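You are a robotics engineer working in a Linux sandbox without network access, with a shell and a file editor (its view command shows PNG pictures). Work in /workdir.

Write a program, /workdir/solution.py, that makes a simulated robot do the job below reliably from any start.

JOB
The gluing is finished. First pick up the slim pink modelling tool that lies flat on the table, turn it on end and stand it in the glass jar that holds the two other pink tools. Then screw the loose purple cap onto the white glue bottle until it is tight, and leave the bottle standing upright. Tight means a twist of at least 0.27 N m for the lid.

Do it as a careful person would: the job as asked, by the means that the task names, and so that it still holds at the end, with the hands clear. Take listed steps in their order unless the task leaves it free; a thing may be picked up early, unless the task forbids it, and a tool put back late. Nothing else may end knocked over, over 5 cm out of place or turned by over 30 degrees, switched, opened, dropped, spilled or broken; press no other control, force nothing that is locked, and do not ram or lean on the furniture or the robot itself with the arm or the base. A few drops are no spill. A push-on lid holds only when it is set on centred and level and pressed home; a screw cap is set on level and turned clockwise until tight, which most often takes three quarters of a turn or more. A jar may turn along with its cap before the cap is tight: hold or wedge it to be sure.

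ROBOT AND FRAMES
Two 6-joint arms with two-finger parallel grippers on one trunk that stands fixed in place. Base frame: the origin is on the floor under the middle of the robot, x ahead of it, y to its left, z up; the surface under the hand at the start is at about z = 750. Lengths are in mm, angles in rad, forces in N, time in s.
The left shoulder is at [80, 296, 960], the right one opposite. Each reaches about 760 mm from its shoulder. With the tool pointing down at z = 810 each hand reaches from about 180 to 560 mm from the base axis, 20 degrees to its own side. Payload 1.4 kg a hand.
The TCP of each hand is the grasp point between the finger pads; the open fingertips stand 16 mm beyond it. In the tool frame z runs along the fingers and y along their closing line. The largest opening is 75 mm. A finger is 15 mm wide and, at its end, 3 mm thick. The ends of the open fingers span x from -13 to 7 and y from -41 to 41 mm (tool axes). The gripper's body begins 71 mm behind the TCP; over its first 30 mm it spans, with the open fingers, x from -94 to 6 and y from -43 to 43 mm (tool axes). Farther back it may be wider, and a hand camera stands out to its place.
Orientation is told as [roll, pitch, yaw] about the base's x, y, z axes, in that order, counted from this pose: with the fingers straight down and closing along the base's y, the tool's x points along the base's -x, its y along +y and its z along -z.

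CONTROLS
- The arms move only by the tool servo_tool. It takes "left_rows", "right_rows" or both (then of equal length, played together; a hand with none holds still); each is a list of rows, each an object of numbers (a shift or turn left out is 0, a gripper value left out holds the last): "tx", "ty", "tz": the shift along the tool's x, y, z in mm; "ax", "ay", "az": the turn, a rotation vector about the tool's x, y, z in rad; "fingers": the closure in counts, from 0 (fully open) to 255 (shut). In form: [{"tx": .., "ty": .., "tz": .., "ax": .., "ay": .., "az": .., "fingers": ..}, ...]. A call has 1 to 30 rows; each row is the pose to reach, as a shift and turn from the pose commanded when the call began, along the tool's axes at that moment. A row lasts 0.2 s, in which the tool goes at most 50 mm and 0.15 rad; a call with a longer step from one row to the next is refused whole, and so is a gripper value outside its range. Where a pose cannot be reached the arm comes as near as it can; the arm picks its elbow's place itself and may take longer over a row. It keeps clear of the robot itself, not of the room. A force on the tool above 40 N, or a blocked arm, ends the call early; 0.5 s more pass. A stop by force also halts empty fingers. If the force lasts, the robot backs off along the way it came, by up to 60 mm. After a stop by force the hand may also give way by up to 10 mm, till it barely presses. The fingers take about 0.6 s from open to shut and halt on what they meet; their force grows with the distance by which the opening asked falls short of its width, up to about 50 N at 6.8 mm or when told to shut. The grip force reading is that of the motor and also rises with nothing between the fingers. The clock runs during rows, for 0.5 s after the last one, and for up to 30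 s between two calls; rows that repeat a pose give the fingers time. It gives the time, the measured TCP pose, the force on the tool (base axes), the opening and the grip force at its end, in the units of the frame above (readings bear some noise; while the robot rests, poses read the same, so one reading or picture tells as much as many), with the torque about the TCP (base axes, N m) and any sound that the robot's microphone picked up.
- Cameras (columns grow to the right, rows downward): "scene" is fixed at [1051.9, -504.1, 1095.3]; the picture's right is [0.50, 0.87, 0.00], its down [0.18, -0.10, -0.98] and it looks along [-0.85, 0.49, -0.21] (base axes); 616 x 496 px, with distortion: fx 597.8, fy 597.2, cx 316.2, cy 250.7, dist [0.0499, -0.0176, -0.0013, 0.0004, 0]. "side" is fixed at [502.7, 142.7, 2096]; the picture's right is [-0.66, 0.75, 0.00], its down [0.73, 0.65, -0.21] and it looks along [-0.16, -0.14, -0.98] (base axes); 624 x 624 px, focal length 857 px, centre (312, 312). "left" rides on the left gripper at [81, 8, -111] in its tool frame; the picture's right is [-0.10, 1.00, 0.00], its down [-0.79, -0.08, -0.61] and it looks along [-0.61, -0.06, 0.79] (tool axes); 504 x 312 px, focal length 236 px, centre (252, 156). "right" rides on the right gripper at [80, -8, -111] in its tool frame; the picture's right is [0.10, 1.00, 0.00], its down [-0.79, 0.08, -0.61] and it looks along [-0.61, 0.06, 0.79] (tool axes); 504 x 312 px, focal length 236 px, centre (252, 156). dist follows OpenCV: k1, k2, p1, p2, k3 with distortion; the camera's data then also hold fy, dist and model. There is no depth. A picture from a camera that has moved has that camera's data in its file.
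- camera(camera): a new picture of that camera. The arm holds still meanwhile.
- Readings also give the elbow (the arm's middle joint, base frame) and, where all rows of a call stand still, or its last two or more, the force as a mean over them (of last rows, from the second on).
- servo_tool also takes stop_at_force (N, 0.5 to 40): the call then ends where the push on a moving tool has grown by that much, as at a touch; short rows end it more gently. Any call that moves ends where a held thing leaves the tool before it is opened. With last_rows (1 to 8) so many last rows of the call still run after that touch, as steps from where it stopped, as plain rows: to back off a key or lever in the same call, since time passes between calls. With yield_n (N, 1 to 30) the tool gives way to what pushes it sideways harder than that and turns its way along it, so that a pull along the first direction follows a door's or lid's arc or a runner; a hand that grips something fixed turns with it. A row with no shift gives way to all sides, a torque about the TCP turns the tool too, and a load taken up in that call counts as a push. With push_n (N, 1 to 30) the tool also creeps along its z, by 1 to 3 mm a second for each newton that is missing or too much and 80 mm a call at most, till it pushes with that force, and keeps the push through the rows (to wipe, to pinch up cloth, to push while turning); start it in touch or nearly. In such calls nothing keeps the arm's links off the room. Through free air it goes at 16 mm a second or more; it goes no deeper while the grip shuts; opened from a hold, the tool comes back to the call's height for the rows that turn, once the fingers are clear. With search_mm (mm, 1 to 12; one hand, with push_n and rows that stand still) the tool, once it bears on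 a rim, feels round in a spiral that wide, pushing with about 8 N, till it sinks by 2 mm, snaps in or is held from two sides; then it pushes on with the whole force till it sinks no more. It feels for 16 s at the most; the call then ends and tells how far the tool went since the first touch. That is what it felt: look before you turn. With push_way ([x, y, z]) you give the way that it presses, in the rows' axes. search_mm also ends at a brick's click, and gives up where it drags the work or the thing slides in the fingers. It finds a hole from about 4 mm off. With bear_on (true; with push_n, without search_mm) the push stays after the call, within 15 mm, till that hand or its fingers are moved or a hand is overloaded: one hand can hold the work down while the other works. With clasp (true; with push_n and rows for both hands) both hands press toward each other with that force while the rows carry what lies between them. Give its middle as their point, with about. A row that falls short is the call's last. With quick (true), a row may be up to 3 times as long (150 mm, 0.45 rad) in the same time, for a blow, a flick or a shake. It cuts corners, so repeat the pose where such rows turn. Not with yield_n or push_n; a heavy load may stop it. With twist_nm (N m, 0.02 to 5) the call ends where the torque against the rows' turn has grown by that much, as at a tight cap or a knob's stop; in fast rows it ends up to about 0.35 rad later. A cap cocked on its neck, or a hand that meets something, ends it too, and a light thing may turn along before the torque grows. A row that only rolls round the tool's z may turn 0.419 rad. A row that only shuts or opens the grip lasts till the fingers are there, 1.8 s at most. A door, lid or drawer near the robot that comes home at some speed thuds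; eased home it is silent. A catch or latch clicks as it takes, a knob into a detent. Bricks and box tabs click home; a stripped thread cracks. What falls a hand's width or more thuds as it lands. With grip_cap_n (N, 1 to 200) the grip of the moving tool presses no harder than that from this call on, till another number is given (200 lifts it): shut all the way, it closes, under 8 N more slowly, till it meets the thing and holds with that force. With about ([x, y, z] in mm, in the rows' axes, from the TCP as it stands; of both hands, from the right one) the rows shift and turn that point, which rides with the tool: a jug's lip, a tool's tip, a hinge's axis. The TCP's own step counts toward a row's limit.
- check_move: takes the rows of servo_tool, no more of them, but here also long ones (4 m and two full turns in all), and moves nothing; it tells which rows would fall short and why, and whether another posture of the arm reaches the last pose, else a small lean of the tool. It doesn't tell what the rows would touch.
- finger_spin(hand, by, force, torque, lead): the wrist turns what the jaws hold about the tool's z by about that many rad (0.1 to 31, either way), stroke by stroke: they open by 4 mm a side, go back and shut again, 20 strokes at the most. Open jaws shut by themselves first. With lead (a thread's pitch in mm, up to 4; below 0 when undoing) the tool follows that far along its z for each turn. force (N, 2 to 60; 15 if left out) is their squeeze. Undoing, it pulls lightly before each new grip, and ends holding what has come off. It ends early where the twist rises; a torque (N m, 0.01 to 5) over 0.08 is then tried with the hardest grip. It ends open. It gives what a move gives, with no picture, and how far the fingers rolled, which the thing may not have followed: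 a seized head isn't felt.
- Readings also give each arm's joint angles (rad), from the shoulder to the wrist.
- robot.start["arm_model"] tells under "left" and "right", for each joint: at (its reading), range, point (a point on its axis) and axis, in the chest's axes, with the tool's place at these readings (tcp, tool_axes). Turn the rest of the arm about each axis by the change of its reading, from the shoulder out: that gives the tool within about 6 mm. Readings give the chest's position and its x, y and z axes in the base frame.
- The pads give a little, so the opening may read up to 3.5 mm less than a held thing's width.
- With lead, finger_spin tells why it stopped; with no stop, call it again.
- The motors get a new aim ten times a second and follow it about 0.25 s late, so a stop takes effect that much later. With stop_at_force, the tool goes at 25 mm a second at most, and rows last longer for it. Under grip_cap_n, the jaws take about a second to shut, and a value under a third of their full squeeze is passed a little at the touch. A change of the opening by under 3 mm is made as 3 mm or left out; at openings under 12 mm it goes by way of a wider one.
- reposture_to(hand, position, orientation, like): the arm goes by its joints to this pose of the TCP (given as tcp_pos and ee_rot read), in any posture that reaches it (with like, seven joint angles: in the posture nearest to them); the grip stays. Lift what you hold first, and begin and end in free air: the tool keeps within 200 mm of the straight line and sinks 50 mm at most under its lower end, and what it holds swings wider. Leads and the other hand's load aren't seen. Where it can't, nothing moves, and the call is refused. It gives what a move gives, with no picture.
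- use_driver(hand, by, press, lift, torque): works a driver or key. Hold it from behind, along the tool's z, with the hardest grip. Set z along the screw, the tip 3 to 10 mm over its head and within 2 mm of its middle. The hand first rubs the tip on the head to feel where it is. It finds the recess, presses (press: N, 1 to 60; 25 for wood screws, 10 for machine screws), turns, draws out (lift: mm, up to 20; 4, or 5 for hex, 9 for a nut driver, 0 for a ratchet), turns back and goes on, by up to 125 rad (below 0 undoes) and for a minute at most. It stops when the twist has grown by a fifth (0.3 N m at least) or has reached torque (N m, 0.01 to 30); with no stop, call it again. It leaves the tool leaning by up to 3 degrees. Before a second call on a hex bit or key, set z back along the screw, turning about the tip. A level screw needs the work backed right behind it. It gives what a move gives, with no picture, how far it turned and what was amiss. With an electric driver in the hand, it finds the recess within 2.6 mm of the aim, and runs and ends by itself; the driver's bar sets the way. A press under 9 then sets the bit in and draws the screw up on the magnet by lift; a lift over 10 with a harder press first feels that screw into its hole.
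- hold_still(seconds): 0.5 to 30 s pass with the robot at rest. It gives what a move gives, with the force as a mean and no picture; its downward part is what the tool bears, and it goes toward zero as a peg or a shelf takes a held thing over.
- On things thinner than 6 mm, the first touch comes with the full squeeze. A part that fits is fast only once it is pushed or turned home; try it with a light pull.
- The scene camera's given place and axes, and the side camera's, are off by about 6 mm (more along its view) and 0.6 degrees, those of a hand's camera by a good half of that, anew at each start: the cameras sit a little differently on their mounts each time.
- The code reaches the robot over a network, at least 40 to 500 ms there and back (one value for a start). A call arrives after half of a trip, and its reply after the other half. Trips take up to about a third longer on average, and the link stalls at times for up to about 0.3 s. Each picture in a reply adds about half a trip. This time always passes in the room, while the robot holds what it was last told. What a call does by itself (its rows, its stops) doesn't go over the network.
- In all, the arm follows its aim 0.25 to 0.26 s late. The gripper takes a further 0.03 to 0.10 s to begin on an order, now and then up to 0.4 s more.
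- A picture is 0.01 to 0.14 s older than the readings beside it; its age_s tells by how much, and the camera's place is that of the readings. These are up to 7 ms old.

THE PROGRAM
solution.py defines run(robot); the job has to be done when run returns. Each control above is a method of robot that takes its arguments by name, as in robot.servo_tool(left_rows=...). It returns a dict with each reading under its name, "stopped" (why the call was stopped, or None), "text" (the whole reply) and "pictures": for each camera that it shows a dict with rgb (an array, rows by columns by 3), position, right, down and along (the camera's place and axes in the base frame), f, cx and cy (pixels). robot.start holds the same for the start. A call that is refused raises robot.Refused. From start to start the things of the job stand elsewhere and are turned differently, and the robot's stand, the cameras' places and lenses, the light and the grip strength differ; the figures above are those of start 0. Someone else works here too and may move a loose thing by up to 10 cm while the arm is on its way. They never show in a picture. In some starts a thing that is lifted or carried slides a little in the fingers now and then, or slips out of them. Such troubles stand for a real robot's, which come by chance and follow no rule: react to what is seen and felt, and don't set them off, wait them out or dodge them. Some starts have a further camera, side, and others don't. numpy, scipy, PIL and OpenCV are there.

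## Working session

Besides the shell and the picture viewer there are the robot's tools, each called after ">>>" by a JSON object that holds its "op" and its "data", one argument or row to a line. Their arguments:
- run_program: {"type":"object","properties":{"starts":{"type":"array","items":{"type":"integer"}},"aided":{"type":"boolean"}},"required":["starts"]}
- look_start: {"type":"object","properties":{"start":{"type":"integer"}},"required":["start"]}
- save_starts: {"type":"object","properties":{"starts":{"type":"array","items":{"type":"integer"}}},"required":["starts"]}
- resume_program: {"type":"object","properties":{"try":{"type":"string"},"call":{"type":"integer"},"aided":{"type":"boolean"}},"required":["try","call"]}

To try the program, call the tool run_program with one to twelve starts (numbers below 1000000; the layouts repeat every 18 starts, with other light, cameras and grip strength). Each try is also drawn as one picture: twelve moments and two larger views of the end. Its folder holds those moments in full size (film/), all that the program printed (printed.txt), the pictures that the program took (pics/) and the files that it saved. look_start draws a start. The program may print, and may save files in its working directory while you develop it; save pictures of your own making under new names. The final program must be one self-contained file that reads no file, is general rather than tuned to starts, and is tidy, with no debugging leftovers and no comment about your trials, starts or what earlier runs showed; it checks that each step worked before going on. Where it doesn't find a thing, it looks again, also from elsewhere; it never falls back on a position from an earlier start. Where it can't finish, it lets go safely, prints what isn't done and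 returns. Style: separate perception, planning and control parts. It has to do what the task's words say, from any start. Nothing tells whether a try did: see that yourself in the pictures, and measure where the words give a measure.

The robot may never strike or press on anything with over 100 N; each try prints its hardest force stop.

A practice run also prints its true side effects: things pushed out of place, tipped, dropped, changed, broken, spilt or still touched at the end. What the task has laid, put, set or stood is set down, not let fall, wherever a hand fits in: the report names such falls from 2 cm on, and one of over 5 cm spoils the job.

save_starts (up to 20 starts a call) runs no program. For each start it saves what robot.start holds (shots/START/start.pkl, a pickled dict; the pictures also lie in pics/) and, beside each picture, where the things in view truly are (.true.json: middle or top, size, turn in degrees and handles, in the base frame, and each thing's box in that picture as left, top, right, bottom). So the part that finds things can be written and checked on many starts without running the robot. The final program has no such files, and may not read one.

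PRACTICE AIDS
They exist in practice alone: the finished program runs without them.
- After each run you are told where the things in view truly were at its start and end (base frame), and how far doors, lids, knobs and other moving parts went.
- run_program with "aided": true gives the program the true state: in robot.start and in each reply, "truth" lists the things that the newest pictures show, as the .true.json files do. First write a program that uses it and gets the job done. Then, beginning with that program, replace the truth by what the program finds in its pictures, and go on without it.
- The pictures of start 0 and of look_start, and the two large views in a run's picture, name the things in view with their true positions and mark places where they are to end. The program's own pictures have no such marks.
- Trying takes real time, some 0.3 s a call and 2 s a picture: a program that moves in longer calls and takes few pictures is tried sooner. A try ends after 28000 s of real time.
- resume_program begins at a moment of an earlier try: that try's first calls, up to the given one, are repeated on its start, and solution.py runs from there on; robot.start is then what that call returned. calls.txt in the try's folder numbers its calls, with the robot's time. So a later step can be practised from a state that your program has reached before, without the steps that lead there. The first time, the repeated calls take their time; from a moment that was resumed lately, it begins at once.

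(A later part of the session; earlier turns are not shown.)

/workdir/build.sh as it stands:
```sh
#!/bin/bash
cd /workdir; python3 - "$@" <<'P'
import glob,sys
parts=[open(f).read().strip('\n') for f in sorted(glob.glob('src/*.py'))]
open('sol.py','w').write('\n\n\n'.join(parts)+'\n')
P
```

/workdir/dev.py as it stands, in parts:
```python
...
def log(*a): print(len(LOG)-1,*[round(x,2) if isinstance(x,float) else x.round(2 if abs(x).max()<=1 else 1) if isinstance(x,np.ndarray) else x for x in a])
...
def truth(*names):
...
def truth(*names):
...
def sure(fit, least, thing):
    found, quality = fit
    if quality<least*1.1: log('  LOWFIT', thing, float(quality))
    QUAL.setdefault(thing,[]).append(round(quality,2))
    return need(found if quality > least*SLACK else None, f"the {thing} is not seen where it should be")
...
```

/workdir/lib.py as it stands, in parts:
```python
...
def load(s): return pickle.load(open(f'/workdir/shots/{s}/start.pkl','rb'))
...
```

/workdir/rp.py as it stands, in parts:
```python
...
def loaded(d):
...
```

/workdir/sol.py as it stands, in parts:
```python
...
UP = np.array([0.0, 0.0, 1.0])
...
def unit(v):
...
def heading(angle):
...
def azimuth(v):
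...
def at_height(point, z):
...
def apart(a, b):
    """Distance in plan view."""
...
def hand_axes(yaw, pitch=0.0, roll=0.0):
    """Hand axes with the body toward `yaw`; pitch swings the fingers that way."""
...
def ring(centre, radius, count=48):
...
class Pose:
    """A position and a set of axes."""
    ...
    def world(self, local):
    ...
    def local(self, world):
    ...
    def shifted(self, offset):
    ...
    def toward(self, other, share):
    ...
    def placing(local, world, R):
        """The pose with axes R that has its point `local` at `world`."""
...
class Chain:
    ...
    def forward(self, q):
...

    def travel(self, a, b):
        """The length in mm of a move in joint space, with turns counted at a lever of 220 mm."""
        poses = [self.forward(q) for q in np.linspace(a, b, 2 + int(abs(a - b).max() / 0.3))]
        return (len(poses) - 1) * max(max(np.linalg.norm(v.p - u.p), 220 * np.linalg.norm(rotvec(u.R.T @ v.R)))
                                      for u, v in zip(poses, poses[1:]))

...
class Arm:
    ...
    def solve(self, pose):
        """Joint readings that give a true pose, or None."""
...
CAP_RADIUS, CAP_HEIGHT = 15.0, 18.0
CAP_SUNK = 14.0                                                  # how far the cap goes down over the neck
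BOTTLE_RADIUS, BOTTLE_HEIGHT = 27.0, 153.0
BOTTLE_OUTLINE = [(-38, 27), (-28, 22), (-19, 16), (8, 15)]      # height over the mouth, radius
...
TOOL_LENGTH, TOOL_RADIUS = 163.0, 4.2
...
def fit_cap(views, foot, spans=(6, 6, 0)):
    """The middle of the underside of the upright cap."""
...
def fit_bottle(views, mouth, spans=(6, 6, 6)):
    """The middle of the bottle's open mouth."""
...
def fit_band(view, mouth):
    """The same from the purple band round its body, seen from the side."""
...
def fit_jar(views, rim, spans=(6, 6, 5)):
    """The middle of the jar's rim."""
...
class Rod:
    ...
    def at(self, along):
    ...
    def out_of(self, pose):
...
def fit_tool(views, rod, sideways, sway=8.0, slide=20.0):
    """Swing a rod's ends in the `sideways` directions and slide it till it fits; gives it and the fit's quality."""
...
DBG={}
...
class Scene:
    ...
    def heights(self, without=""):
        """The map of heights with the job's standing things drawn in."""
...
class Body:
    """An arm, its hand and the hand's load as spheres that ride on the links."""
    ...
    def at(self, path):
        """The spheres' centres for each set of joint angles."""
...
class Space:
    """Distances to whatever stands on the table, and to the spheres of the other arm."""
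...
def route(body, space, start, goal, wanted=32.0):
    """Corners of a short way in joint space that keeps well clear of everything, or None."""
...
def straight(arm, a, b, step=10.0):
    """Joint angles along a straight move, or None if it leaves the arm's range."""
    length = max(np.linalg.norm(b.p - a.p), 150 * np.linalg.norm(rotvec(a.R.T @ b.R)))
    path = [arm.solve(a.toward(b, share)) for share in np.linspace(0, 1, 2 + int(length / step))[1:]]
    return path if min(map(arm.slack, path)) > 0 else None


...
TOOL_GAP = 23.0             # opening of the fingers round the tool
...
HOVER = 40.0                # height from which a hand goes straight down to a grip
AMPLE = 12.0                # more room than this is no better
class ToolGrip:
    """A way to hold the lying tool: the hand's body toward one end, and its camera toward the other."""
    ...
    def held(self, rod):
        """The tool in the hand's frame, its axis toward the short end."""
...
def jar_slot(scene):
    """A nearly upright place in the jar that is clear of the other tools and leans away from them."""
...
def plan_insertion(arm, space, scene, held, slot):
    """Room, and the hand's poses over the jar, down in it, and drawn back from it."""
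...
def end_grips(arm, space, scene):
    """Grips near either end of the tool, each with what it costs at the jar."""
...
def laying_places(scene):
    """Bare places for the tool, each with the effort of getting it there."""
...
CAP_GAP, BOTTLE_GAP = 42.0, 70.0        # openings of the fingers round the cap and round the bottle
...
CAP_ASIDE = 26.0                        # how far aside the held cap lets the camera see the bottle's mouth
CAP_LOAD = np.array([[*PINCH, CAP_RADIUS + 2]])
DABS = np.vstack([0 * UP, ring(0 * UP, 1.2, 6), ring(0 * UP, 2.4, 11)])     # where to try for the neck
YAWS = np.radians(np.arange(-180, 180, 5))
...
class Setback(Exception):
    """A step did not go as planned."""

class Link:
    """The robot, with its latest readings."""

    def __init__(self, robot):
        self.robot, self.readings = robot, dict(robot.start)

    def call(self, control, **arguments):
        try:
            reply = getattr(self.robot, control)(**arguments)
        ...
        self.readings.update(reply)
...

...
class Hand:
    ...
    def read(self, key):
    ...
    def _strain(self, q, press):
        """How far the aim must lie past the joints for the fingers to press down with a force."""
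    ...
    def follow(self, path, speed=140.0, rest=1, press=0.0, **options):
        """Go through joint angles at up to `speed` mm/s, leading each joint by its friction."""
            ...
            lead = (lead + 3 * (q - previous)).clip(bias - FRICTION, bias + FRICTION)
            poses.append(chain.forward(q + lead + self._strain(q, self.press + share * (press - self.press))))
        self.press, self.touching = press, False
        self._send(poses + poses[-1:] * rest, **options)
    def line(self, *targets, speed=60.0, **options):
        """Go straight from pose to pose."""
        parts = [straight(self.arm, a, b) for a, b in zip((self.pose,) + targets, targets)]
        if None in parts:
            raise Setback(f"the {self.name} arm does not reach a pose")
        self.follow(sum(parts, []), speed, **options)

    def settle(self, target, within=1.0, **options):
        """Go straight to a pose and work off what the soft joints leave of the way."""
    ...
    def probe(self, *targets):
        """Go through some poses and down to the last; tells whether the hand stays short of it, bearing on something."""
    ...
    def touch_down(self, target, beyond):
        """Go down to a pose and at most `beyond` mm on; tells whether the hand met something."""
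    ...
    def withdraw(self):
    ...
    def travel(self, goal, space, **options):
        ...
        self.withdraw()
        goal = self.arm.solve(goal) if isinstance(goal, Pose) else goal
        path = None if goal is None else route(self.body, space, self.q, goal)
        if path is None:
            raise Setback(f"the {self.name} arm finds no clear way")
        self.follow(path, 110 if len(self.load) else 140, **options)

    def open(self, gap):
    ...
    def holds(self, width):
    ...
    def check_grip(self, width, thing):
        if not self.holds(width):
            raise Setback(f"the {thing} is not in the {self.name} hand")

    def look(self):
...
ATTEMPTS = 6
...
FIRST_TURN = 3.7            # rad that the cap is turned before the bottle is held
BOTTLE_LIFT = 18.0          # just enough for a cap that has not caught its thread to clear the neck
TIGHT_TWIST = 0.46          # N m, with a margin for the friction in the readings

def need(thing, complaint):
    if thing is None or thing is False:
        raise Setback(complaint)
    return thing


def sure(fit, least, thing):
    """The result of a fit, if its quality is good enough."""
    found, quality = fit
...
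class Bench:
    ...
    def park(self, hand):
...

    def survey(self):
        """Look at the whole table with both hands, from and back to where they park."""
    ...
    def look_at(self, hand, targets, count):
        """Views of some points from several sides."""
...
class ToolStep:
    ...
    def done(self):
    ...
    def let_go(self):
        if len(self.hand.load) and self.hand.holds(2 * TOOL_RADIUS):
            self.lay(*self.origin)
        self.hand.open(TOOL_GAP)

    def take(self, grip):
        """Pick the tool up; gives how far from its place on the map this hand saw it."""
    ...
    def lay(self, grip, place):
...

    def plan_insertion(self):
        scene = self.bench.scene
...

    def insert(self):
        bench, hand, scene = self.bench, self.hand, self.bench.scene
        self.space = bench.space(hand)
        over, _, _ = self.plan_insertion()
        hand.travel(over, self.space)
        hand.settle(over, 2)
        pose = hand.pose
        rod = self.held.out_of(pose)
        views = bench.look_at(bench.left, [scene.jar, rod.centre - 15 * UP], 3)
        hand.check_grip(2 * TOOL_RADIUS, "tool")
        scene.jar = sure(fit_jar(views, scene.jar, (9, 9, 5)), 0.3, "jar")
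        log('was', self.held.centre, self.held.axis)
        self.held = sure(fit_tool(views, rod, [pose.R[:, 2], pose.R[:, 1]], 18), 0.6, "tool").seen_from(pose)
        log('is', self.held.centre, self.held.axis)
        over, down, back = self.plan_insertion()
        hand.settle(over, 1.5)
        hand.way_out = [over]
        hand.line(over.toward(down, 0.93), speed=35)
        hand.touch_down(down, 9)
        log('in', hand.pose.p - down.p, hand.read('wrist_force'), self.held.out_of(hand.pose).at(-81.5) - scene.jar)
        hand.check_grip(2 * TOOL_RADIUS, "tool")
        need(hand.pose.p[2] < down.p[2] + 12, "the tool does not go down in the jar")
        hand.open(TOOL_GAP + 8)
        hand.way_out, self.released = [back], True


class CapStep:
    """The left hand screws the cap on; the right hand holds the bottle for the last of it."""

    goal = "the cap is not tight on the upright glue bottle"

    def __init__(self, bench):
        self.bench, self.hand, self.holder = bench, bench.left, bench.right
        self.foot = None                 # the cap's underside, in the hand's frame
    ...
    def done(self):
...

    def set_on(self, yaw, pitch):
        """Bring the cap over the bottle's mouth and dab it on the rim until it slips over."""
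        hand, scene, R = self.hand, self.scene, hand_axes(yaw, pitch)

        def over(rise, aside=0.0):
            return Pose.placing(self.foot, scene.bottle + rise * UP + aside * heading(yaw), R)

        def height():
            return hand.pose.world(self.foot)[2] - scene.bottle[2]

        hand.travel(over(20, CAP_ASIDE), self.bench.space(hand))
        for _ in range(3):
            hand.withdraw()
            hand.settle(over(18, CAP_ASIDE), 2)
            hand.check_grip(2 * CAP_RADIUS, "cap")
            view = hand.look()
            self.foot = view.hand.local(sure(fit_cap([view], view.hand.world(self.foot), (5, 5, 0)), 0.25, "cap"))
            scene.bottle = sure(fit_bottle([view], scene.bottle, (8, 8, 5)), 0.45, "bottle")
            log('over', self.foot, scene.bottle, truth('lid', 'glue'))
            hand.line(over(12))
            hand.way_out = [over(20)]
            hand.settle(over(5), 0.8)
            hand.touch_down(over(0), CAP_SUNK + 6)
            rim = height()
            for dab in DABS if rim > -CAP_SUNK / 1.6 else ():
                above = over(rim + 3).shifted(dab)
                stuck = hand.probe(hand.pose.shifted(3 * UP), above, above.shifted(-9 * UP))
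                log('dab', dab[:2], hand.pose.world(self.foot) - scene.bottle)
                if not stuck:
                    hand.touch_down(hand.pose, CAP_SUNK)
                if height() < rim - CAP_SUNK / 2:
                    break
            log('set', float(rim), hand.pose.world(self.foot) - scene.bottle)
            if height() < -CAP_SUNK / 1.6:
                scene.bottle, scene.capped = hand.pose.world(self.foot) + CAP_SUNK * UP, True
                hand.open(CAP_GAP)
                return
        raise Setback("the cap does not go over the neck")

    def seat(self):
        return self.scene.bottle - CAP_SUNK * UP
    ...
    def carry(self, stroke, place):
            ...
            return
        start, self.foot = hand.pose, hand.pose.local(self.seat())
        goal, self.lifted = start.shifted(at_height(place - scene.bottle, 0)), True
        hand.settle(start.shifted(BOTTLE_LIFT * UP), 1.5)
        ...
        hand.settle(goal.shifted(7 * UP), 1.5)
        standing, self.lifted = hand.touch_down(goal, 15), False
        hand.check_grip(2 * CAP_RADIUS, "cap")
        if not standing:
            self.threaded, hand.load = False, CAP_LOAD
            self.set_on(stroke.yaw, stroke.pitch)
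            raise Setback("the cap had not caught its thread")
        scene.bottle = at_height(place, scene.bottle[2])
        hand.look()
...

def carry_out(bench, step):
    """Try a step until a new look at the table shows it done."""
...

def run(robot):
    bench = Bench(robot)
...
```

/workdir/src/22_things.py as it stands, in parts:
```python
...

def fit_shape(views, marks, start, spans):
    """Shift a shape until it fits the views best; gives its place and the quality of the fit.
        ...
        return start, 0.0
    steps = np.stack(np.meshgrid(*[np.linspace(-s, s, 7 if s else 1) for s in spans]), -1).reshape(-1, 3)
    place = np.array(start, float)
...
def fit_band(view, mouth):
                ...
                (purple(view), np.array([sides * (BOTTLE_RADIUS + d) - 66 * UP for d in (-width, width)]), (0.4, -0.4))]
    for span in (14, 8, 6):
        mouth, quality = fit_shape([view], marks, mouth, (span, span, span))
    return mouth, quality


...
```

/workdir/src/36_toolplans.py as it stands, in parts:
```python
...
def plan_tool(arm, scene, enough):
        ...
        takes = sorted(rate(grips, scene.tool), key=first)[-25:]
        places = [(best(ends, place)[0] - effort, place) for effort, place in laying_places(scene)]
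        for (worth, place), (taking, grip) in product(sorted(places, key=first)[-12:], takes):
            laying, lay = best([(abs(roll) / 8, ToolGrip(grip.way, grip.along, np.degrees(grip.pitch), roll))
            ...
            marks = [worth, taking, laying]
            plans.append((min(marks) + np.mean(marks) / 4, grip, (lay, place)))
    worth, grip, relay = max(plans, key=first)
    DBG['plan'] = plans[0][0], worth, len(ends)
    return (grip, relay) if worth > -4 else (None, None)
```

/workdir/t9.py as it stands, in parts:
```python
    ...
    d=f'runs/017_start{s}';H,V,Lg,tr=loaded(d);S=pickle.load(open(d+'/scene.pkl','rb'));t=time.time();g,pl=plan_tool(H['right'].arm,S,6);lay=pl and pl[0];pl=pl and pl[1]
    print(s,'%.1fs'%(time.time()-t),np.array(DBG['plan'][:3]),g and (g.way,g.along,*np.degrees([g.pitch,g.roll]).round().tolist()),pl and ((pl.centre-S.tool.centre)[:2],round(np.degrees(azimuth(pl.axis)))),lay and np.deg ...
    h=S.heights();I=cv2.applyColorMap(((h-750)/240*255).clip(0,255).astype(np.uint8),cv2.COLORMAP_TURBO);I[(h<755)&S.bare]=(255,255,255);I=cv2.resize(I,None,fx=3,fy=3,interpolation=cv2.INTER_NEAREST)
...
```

```bash
cd /workdir && cp -r src src_bak_024 && python3 - <<'P'
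import re
def sub(f,a,b):
    s=open(f).read(); assert s.count(a)==1,(f,a,s.count(a)); open(f,'w').write(s.replace(a,b))
# lenient execution
sub('src/35_plans.py','''    path = [arm.solve(a.toward(b, share)) for share in np.linspace(0, 1, 2 + int(length / step))[1:]]
    return path if min(map(arm.slack, path)) > 0 else None
''','''    path = [arm.solve(a.toward(b, share)) for share in np.linspace(0, 1, 2 + int(length / step))[1:]]
    return None if any(q is None or abs(arm.chain.clip(q) - q).max() > 0.1 for q in path) else path
''')
sub('src/10_geometry.py','''    def travel(self, a, b):''','''    def clip(self, q):
        return np.clip(q, self.limits[:, 0] + [0, 0, 0.1, 0, 0, 0] + 0.005, self.limits[:, 1] - 0.005)

    def travel(self, a, b):''')
sub('src/40_control.py','''            poses.append(chain.forward(q + lead + self._strain(q, self.press + share * (press - self.press))))
''','''            aim = q + lead + self._strain(q, self.press + share * (press - self.press))
            poses.append(chain.forward(chain.clip(aim)))
''')
sub('src/40_control.py','''        goal = self.arm.solve(goal) if isinstance(goal, Pose) else goal
        path = None if goal is None else route(self.body, space, self.q, goal)
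        if path is None:
            raise Setback(f"the {self.name} arm finds no clear way")
        self.follow(path, 110 if len(self.load) else 140, **options)
''','''        goal = need(self.arm.solve(goal) if isinstance(goal, Pose) else goal, f"the {self.name} arm does not reach a pose")
        path = route(self.body, space, self.q, goal)
        if path is None:
            self.line(self.pose.shifted(HOVER * UP))
            path = need(route(self.body, space, self.q, goal), f"the {self.name} arm finds no clear way")
        self.follow(path, 110 if len(self.load) else 140, **options)
''')
sub('src/40_control.py','''        if None in parts:
            raise Setback(f"the {self.name} arm does not reach a pose")
''','''        need(None not in parts, f"the {self.name} arm does not reach a pose")
''')
sub('src/40_control.py','''        if not self.holds(width):
            raise Setback(f"the {thing} is not in the {self.name} hand")
''','''        need(self.holds(width), f"the {thing} is not in the {self.name} hand")
''')
sub('src/50_job.py','''def need(thing, complaint):
    if thing is None or thing is False:
        raise Setback(complaint)
    return thing


''','')
sub('src/40_control.py','''class Link:''','''def need(thing, complaint):
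    """Pass on what is there or true; anything else is a setback."""
    if thing is None or isinstance(thing, (bool, np.bool_)) and not thing:
        raise Setback(complaint)
    return thing


class Link:''')
# insertion: shift the plan
s=open('src/50_job.py').read()
i=s.index('    def plan_insertion(self):')
s=s[:i]+'''    def insert(self):
        bench, hand, scene = self.bench, self.hand, self.bench.scene
        space = bench.space(hand)
        room, poses = plan_insertion(hand.arm, space, scene, self.held, jar_slot(scene))
        log('insertion room', float(room))
        over, down, back = need(poses if room > -4 else None, "there is no room at the jar")
        hand.travel(over, space)
        hand.settle(over, 2)
        hand.check_grip(2 * TOOL_RADIUS, "tool")
        tip_error, body_error = self.aiming_errors()
        over, down, back = over.shifted(-tip_error), down.shifted(-body_error), back.shifted(-body_error)
        hand.settle(over, 1.5)
        hand.way_out = [over]
        hand.line(over.toward(down, 0.93), speed=35)
        hand.touch_down(down, 9)
        log('in', hand.pose.p - down.p, hand.read('wrist_force'))
        hand.check_grip(2 * TOOL_RADIUS, "tool")
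        need(hand.pose.p[2] < down.p[2] + 12, "the tool does not go down in the jar")
        hand.open(TOOL_GAP + 8)
        hand.way_out, self.released = [back], True

    def aiming_errors(self):
        """How far the other hand sees the tool's tip and body from where they should hang over the jar."""
        bench, scene, pose = self.bench, self.bench.scene, self.hand.pose
        rod = self.held.out_of(pose)
        views = bench.look_at(bench.left, [scene.jar, rod.centre - 15 * UP], 3)
        self.hand.check_grip(2 * TOOL_RADIUS, "tool")
        jar = sure(fit_jar(views, scene.jar, (9, 9, 5)), 0.3, "jar")
        seen = sure(fit_tool(views, rod, [pose.R[:, 2], pose.R[:, 1]], 18), 0.6, "tool")
        tip, body = (seen.at(along) - rod.at(along) - (jar - scene.jar) for along in (-TOOL_LENGTH / 2, -25))
        log('errors', tip, body, jar - scene.jar)
        return tip, at_height(body, min(body[2], 4))
'''
open('src/50_job.py','w').write(s)

sub('src/22_things.py','''CAP_SUNK = 14.0                                                  # how far the cap goes down over the neck
''','''CAP_LOOSE, CAP_SUNK = 11.5, 14.0                                 # how far the loose and the tight cap go over the neck
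''')
sub('src/37_capplans.py','''DABS = np.vstack([0 * UP, ring(0 * UP, 1.2, 6), ring(0 * UP, 2.4, 11)])     # where to try for the neck''',
'''DABS = np.vstack([ring(0 * UP, 1.2 * k, 1 + 5 * k) for k in range(4)])      # where to try for the neck''')
s=open('src/51_cap.py').read()
i=s.index('    def set_on(self');j=s.index('    def seat(self)')
s=s[:i]+'''    def set_on(self, yaw, pitch):
        """Bring the cap over the bottle's mouth, feel for the rim, and let the cap down over the neck."""
        hand, scene, R = self.hand, self.scene, hand_axes(yaw, pitch)

        def over(rise, aside=0.0):
            return Pose.placing(self.foot, scene.bottle + rise * UP + aside * heading(yaw), R)

        hand.travel(over(20, CAP_ASIDE), self.bench.space(hand))
        for _ in range(3):
            hand.withdraw()
            hand.settle(over(18, CAP_ASIDE), 2)
            hand.check_grip(2 * CAP_RADIUS, "cap")
            view = hand.look()
            self.foot = view.hand.local(sure(fit_cap([view], view.hand.world(self.foot), (5, 5, 0)), 0.25, "cap"))
            scene.bottle = sure(fit_bottle([view], scene.bottle, (8, 8, 7)), 0.55, "bottle")
            log('over', self.foot, scene.bottle, truth('lid', 'glue'))
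            hand.line(over(14, RIM_ASIDE))
            hand.way_out = [over(22)]
            hand.settle(over(7, RIM_ASIDE), 1)
            need(hand.touch_down(over(2, RIM_ASIDE), 15), "the cap does not meet the bottle")
            hand.check_grip(2 * CAP_RADIUS, "cap")
            log('rim', hand.pose.world(self.foot) - scene.bottle)
            scene.bottle = at_height(scene.bottle, hand.pose.world(self.foot)[2])
            if any(self.dab(over(0).shifted(offset)) for offset in DABS):
                scene.bottle, scene.capped = hand.pose.world(self.foot) + CAP_LOOSE * UP, True
                hand.open(CAP_GAP)
                return
        raise Setback("the cap does not go over the neck")

    def dab(self, on_rim):
        """Lower the cap at one spot; tells whether it slipped down over the neck."""
        hand = self.hand
        if not hand.probe(hand.pose.shifted(3 * UP), on_rim.shifted(3 * UP), on_rim.shifted(-6 * UP)):
            hand.touch_down(hand.pose, CAP_SUNK)
        log('dab', on_rim.world(self.foot) - self.scene.bottle, hand.pose.world(self.foot) - self.scene.bottle)
        hand.check_grip(2 * CAP_RADIUS, "cap")
        return hand.pose.p[2] < on_rim.p[2] - CAP_LOOSE / 2

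'''+s[j:]
open('src/51_cap.py','w').write(s)
sub('src/37_capplans.py','''CAP_LOAD =''','''RIM_ASIDE = 6.0                         # how far aside it is sure to land on the rim
CAP_LOAD =''')
sub('src/51_cap.py','''        standing, self.lifted = hand.touch_down(goal, 15), False
        hand.check_grip(2 * CAP_RADIUS, "cap")
        if not standing:
            self.threaded, hand.load = False, CAP_LOAD
            self.set_on(stroke.yaw, stroke.pitch)
            raise Setback("the cap had not caught its thread")
''','''        need(hand.touch_down(goal, 15), "the bottle does not come down on the table")
        self.lifted = False
        hand.check_grip(2 * CAP_RADIUS, "cap")
''')
sub('src/51_cap.py','''        start, self.foot = hand.pose, hand.pose.local(self.seat())
''','''        start = hand.pose
''')
s=open('src/51_cap.py').read()
i=s.index('def carry_out(')
s=s[:i]+'''def succeeds(*actions):
    try:
        for action in actions:
            action()
    except Setback as setback:
        print("Setback:", setback)
        return False
    return True


def carry_out(bench, step):
    """Try a step until a new look at the table shows it done."""
    for _ in range(ATTEMPTS):
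        succeeds(step.attempt)
        need(any(succeeds(step.let_go, bench.park_both) for _ in range(3)), "the hands cannot be brought clear")
        bench.survey()
        if step.done():
            return True
    return False


'''+s[s.index('def run(robot)'):]
open('src/51_cap.py','w').write(s)
sub('src/50_job.py','''    def survey(self):''','''    def park_both(self):
        self.park(self.right)
        self.park(self.left)

    def survey(self):''')
sub('src/50_job.py','''            self.lay(*self.origin)
        self.hand.open(TOOL_GAP)
''','''            self.lay(*self.origin)
        elif self.hand.gap < TOOL_GAP:
            self.hand.open(TOOL_GAP)
''')
sub('src/50_job.py','BOTTLE_LIFT = 18.0          # just enough for a cap that has not caught its thread to clear the neck','BOTTLE_LIFT = 12.0          # how high the bottle is carried')
P
sh build.sh; cat > t15.py <<'P'
# convergence of fit_band
from rp import *
import sol
for d,mouth in (('runs/024_start15',None),('runs/024_start10',None)):
    H,V,Lg,tr=loaded(d)
    n=[int(l.split()[0]) for l in open(d+'/full.txt') if ' band ' in l][0]
    v=[v for v in V if v.n==n][0]
    t=[t for t in v.truth if t['name']=='glue bottle'][0];m=at_height(np.array(t['centre'],float),903)
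    best,q=fit_band(v,m);print(d,m,best-m,q)
    rng=np.random.default_rng(0)
    for r in(10,15,20,25,30):
        res=[fit_band(v,best+r*unit(rng.normal(size=3)*[1,1,.5])) for _ in range(12)]
        print(r,[('%.0f/%.2f'%(np.linalg.norm(p-best),q)) for p,q in res])
P
OMP_NUM_THREADS=1 python3 t15.py; OMP_NUM_THREADS=1 python3 t9.py
```

```text
runs/024_start15 [435.  23. 903.] [14.87  6.94 -2.45] 0.43570698164403443
10 ['0/0.44', '0/0.43', '42/0.36', '0/0.44', '31/0.36', '0/0.44', '0/0.44', '0/0.44', '0/0.44', '0/0.44', '0/0.44', '0/0.44']
15 ['0/0.43', '0/0.44', '0/0.44', '0/0.44', '0/0.44', '0/0.44', '0/0.44', '0/0.44', '0/0.43', '0/0.44', '41/0.36', '0/0.44']
20 ['0/0.43', '0/0.44', '32/0.36', '0/0.43', '0/0.44', '0/0.44', '41/0.36', '0/0.44', '0/0.43', '0/0.43', '0/0.43', '0/0.43']
25 ['26/0.25', '0/0.44', '0/0.44', '39/0.36', '0/0.43', '0/0.44', '0/0.43', '0/0.44', '0/0.44', '41/0.36', '27/0.25', '41/0.36']
30 ['35/0.08', '0/0.44', '43/0.03', '43/0.02', '36/0.08', '34/0.25', '57/0.23', '35/0.08', '38/0.36', '41/0.36', '41/0.08', '39/0.18']
runs/024_start10 [478. 115. 903.] [ 4.39  6.38 -2.84] 0.4031808158382773
10 ['1/0.40', '0/0.40', '0/0.40', '0/0.40', '0/0.40', '1/0.40', '0/0.40', '0/0.40', '0/0.40', '0/0.40', '0/0.40', '0/0.40']
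15 ['2/0.40', '2/0.40', '27/0.36', '1/0.40', '24/0.36', '0/0.40', '0/0.40', '0/0.40', '0/0.40', '0/0.40', '32/0.36', '1/0.40']
20 ['0/0.40', '1/0.40', '0/0.40', '1/0.40', '0/0.40', '0/0.40', '0/0.40', '1/0.40', '0/0.40', '0/0.40', '0/0.40', '0/0.40']
25 ['6/0.39', '1/0.40', '1/0.40', '29/0.36', '0/0.40', '0/0.40', '0/0.40', '1/0.40', '0/0.40', '32/0.36', '1/0.40', '0/0.40']
30 ['38/0.08', '0/0.40', '41/0.02', '41/0.02', '39/0.09', '1/0.40', '61/0.22', '37/0.09', '30/0.36', '19/0.36', '41/0.09', '0/0.40']
0 6.6s [-20.1    9.51  40.  ] (1, -36, 0.0, -12.0) (array([-20., -70.]), 78) -12.000000000000002
1 5.9s [-31.77   8.95  30.  ] (1, -30, 30.0, 0.0) (array([ 150., -140.]), 78) 0.0
4 6.3s [-2.24  7.   30.  ] (1, -36, 0.0, -6.0) (array([-20., -70.]), 88) -12.000000000000002
5 5.8s [-1.63 10.14 40.  ] (1, -36, 0.0, -6.0) (array([-20., -70.]), 78) -6.000000000000001
10 5.9s [-17.5   10.82  40.  ] (1, -30, 0.0, -12.0) (array([-20., -80.]), 87) -6.000000000000001
15 6.8s [ 1.41  7.93 40.  ] (1, -36, 0.0, -12.0) (array([-20., -70.]), 77) -12.000000000000002
20 6.8s [-18.41   7.44  40.  ] (1, -30, 0.0, -12.0) (array([-20., -80.]), 78) -12.000000000000002
27 5.9s [-28.36   8.01  40.  ] (1, -30, 10.0, -12.0) (array([-20., -70.]), 88) -12.000000000000002
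```

```bash
cd /workdir && python3 - <<'P'
def sub(f,a,b):
    s=open(f).read(); assert s.count(a)==1,(f,a,s.count(a)); open(f,'w').write(s.replace(a,b))
sub('src/22_things.py','def fit_shape(views, marks, start, spans):','def fit_shape(views, marks, start, spans, count=7):')
sub('src/22_things.py','np.linspace(-s, s, 7 if s else 1)','np.linspace(-s, s, count if s else 1)')
sub('src/22_things.py','''    for span in (14, 8, 6):
        mouth, quality = fit_shape([view], marks, mouth, (span, span, span))
    return mouth, quality
''','''    for spans, count in (((20, 20, 12), 21), ((3, 3, 3), 7)):
        mouth, quality = fit_shape([view], marks, mouth, spans, count)
    return mouth, quality
''')
P
sh build.sh; OMP_NUM_THREADS=1 python3 t15.py; cat > t16.py <<'P'
from rp import *
for d in('runs/017_start1','runs/017_start0'):
    H,V,Lg,tr=loaded(d);S=pickle.load(open(d+'/scene.pkl','rb'));arm=H['right'].arm
    space, body = Space(S.heights()), Body(arm, TOOL_GAP);ends=end_grips(arm,space,S)
    print([(round(c,1),round(np.degrees(g.pitch))) for c,g in ends if g.roll==0 and g.way==1])
    R=[]
    for effort,place in laying_places(S):
        w,g=max([(min(g.room(body,space,place),AMPLE)-c,g) for c,g in ends],key=first)
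        R.append((w-effort,w,effort,(place.centre-S.tool.centre)[:2],np.degrees(azimuth(place.axis)),g.way,np.degrees(g.pitch),np.degrees(g.roll),arm.solve(g.pose(place))))
    R.sort(key=first)
    for r in [r for r in R[::-1]][:5]+[r for r in R[::-1] if r[3][0]<50][:5]: print(*[np.round(x,1) for x in r])
    grips = [(abs(along) / 25 + (abs(pitch) + abs(roll)) / 8, ToolGrip(way, along, pitch, roll)) for way, along, pitch, roll
                 in product((1, -1), range(-36, 25, 6), (-10, 0, 10, 20, 30), (0, -6, 6, -12, 12))]
    T=sorted([(min(g.room(body,space,S.tool),AMPLE)-c,g.way,g.along,np.degrees(g.pitch),np.degrees(g.roll)) for c,g in grips])[::-1]
    print(np.round(T[:6],1))
P
OMP_NUM_THREADS=1 python3 t16.py
```

```text
runs/024_start15 [435.  23. 903.] [14.84  6.97 -2.4 ] 0.4353050652891397
10 ['0/0.44', '0/0.44', '0/0.44', '0/0.44', '0/0.44', '0/0.44', '0/0.44', '0/0.44', '0/0.44', '0/0.44', '0/0.44', '0/0.44']
15 ['0/0.44', '0/0.44', '0/0.44', '0/0.44', '0/0.44', '0/0.44', '0/0.44', '0/0.44', '0/0.44', '0/0.44', '0/0.44', '0/0.44']
20 ['0/0.44', '0/0.44', '0/0.44', '0/0.44', '0/0.44', '0/0.44', '0/0.44', '0/0.44', '0/0.44', '0/0.44', '0/0.44', '0/0.44']
25 ['0/0.44', '0/0.44', '0/0.44', '0/0.44', '0/0.44', '0/0.44', '0/0.44', '0/0.44', '0/0.44', '0/0.44', '0/0.44', '0/0.44']
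30 ['53/0.10', '0/0.44', '35/0.08', '35/0.08', '35/0.08', '0/0.43', '63/0.24', '35/0.08', '0/0.44', '29/0.35', '53/0.10', '0/0.44']
runs/024_start10 [478. 115. 903.] [ 4.43  6.43 -2.82] 0.4032622786238789
10 ['1/0.40', '0/0.40', '0/0.40', '0/0.40', '1/0.40', '0/0.40', '0/0.40', '0/0.40', '0/0.40', '0/0.40', '0/0.40', '0/0.40']
15 ['0/0.40', '1/0.40', '1/0.40', '1/0.40', '0/0.40', '1/0.40', '1/0.40', '1/0.40', '0/0.40', '1/0.40', '1/0.40', '0/0.40']
20 ['2/0.40', '0/0.40', '0/0.40', '0/0.40', '0/0.40', '2/0.40', '1/0.40', '0/0.40', '0/0.40', '0/0.40', '0/0.40', '0/0.40']
25 ['1/0.40', '1/0.40', '0/0.40', '1/0.40', '1/0.40', '2/0.40', '0/0.40', '0/0.40', '1/0.40', '0/0.40', '1/0.40', '1/0.40']
30 ['43/0.09', '0/0.40', '39/0.09', '41/0.09', '49/0.09', '0/0.40', '58/0.22', '41/0.09', '0/0.40', '2/0.40', '42/0.09', '0/0.40']
[(np.float64(0.0), -14), (np.float64(0.4), -9), (np.float64(7.5), -3)]
8.8 11.6 2.8 [-20. -90.] 87.7 1 -9.0 0.0 [ 0.6  0.9  1.4  0.9  1.7 -0.9]
8.7 11.6 2.9 [-30. -90.] 87.7 1 -9.0 0.0 [ 0.6  0.9  1.4  0.9  1.7 -0.9]
8.5 10.8 2.3 [-20. -90.] 77.7 1 -9.0 -6.0 [ 0.6  0.9  1.4  0.8  1.8 -0.7]
8.4 11.6 3.1 [ -30. -100.] 87.7 1 -9.0 0.0 [ 0.6  0.9  1.5  0.8  1.7 -0.9]
8.0 10.8 2.8 [-10. -90.] 87.7 1 -9.0 -6.0 [ 0.6  0.9  1.5  0.8  1.8 -0.9]
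8.8 11.6 2.8 [-20. -90.] 87.7 1 -9.0 0.0 [ 0.6  0.9  1.4  0.9  1.7 -0.9]
8.7 11.6 2.9 [-30. -90.] 87.7 1 -9.0 0.0 [ 0.6  0.9  1.4  0.9  1.7 -0.9]
8.5 10.8 2.3 [-20. -90.] 77.7 1 -9.0 -6.0 [ 0.6  0.9  1.4  0.8  1.8 -0.7]
8.4 11.6 3.1 [ -30. -100.] 87.7 1 -9.0 0.0 [ 0.6  0.9  1.5  0.8  1.7 -0.9]
8.0 10.8 2.8 [-10. -90.] 87.7 1 -9.0 -6.0 [ 0.6  0.9  1.5  0.8  1.8 -0.9]
[[  9.1   1.  -36.    0.  -12. ]
 [  8.8   1.  -30.   10.   -6. ]
 [  8.6   1.  -36.   10.   -6. ]
 [  8.5   1.  -36.    0.   -6. ]
 [  8.3   1.  -24.   10.  -12. ]
 [  8.    1.  -30.   10.  -12. ]]
[(0.0, -14), (0.0, -9), (0.0, -3), (np.float64(8.5), 3)]
8.9 11.2 2.3 [-20. -90.] 77.9 1 -3.0 -6.0 [ 0.6  0.9  1.3  0.8  1.7 -0.9]
8.9 11.2 2.3 [-20. -70.] 87.9 1 -3.0 -6.0 [ 0.6  0.9  1.3  0.7  1.7 -1. ]
8.7 11.2 2.5 [ -20. -100.] 77.9 1 -9.0 -6.0 [ 0.6  1.   1.2  0.9  1.8 -0.8]
8.7 10.5 1.8 [-20. -70.] 77.9 1 -3.0 -12.0 [ 0.6  0.9  1.4  0.7  1.8 -0.8]
8.7 11.2 2.6 [-20. -80.] 87.9 1 -3.0 -6.0 [ 0.6  0.9  1.4  0.7  1.7 -1. ]
8.9 11.2 2.3 [-20. -90.] 77.9 1 -3.0 -6.0 [ 0.6  0.9  1.3  0.8  1.7 -0.9]
8.9 11.2 2.3 [-20. -70.] 87.9 1 -3.0 -6.0 [ 0.6  0.9  1.3  0.7  1.7 -1. ]
8.7 11.2 2.5 [ -20. -100.] 77.9 1 -9.0 -6.0 [ 0.6  1.   1.2  0.9  1.8 -0.8]
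8.7 10.5 1.8 [-20. -70.] 77.9 1 -3.0 -12.0 [ 0.6  0.9  1.4  0.7  1.8 -0.8]
8.7 11.2 2.6 [-20. -80.] 87.9 1 -3.0 -6.0 [ 0.6  0.9  1.4  0.7  1.7 -1. ]
[[  8.6   1.  -36.   10.   -6. ]
 [  7.8   1.  -36.   10.  -12. ]
 [  7.6   1.  -30.   20.   -6. ]
 [  7.3   1.  -36.    0.  -12. ]
 [  7.3   1.  -36.   20.   -6. ]
 [  6.8   1.  -36.   30.    0. ]]
```

View /workdir/v/a.png

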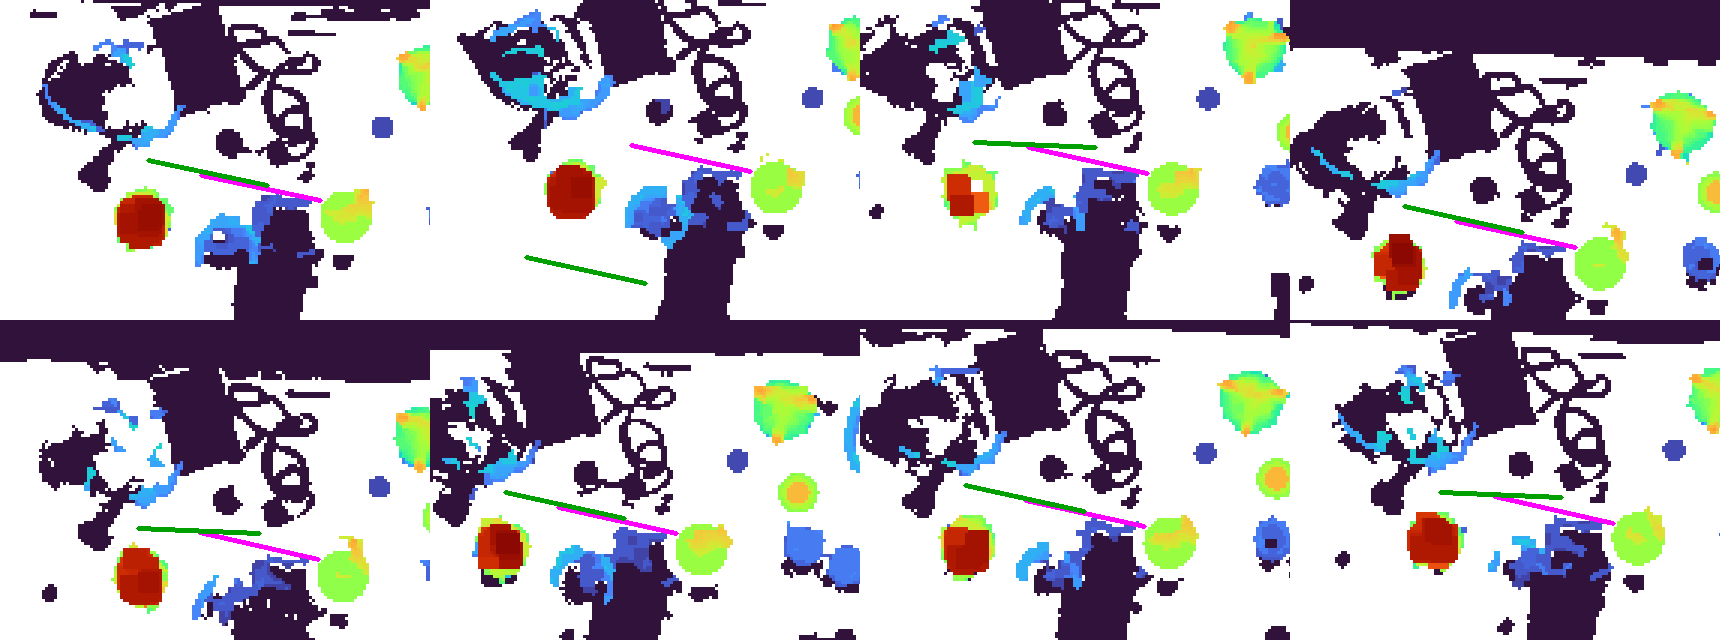

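```bash
cd /workdir && python3 - <<'P'
def sub(f,a,b):
    s=open(f).read(); assert s.count(a)==1,(f,a,s.count(a)); open(f,'w').write(s.replace(a,b))
sub('src/36_toolplans.py','''        places = [(best(ends, place)[0] - effort, place) for effort, place in laying_places(scene)]
        for (worth, place), (taking, grip) in product(sorted(places, key=first)[-12:], takes):''','''        places = [(best(ends, place)[0] - effort - max(apart(place.centre, arm.chain.base) - 500, 0) / 15, place)
                  for effort, place in laying_places(scene)]
        for (worth, place), (taking, grip) in product(sorted(places, key=first)[-40:], takes):''')
sub('src/36_toolplans.py','''grip, (lay, place)))
    worth, grip, relay = max(plans, key=first)
    DBG['plan'] = plans[0][0], worth, len(ends)''','''grip, (lay, place)));DBG[id(plans[-1][2])]=marks
    worth, grip, relay = max(plans, key=first)
    DBG['plan'] = plans[0][0], worth, *DBG.get(id(relay),[])''')
P
sh build.sh; sed -i "s/DBG\['plan'\]\[:3\]/DBG['plan']/" t9.py; OMP_NUM_THREADS=1 python3 t9.py
```

```text
0 7.5s [-20.1    9.51   8.68   7.32  10.37] (1, -36, 0.0, -12.0) (array([-20., -70.]), 78) -12.000000000000002
1 6.5s [-31.77   7.91   6.21   6.7    7.5 ] (1, -30, 0.0, -12.0) (array([-20., -80.]), 78) -12.000000000000002
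4 6.9s [-2.24  8.91  6.75  7.99 11.25] (1, -36, 10.0, -6.0) (array([-30., -60.]), 78) -6.000000000000001
5 6.3s [-1.63 10.14  7.8   9.09 11.25] (1, -36, 0.0, -6.0) (array([-20., -70.]), 78) -6.000000000000001
10 6.5s [-17.5   10.82   8.66   8.86   8.64] (1, -30, 0.0, -12.0) (array([-20., -80.]), 87) -6.000000000000001
15 7.4s [ 1.41  7.93  5.9   7.95 10.5 ] (1, -36, 0.0, -12.0) (array([-20., -70.]), 77) -12.000000000000002
20 7.6s [-18.41   9.73   7.76   7.85   7.97] (1, -36, 0.0, -12.0) (array([-20., -70.]), 88) -6.000000000000001
27 6.8s [-28.36   8.01   7.49   6.14   8.79] (1, -30, 10.0, -12.0) (array([-20., -70.]), 88) -12.000000000000002
```

```bash
cd /workdir && sed -i 's/if quality<least\*1.1/if quality<least+.04/' dev.py && cat sol.py dev.py e9.py > solution.py
```

```text
(no output)
```

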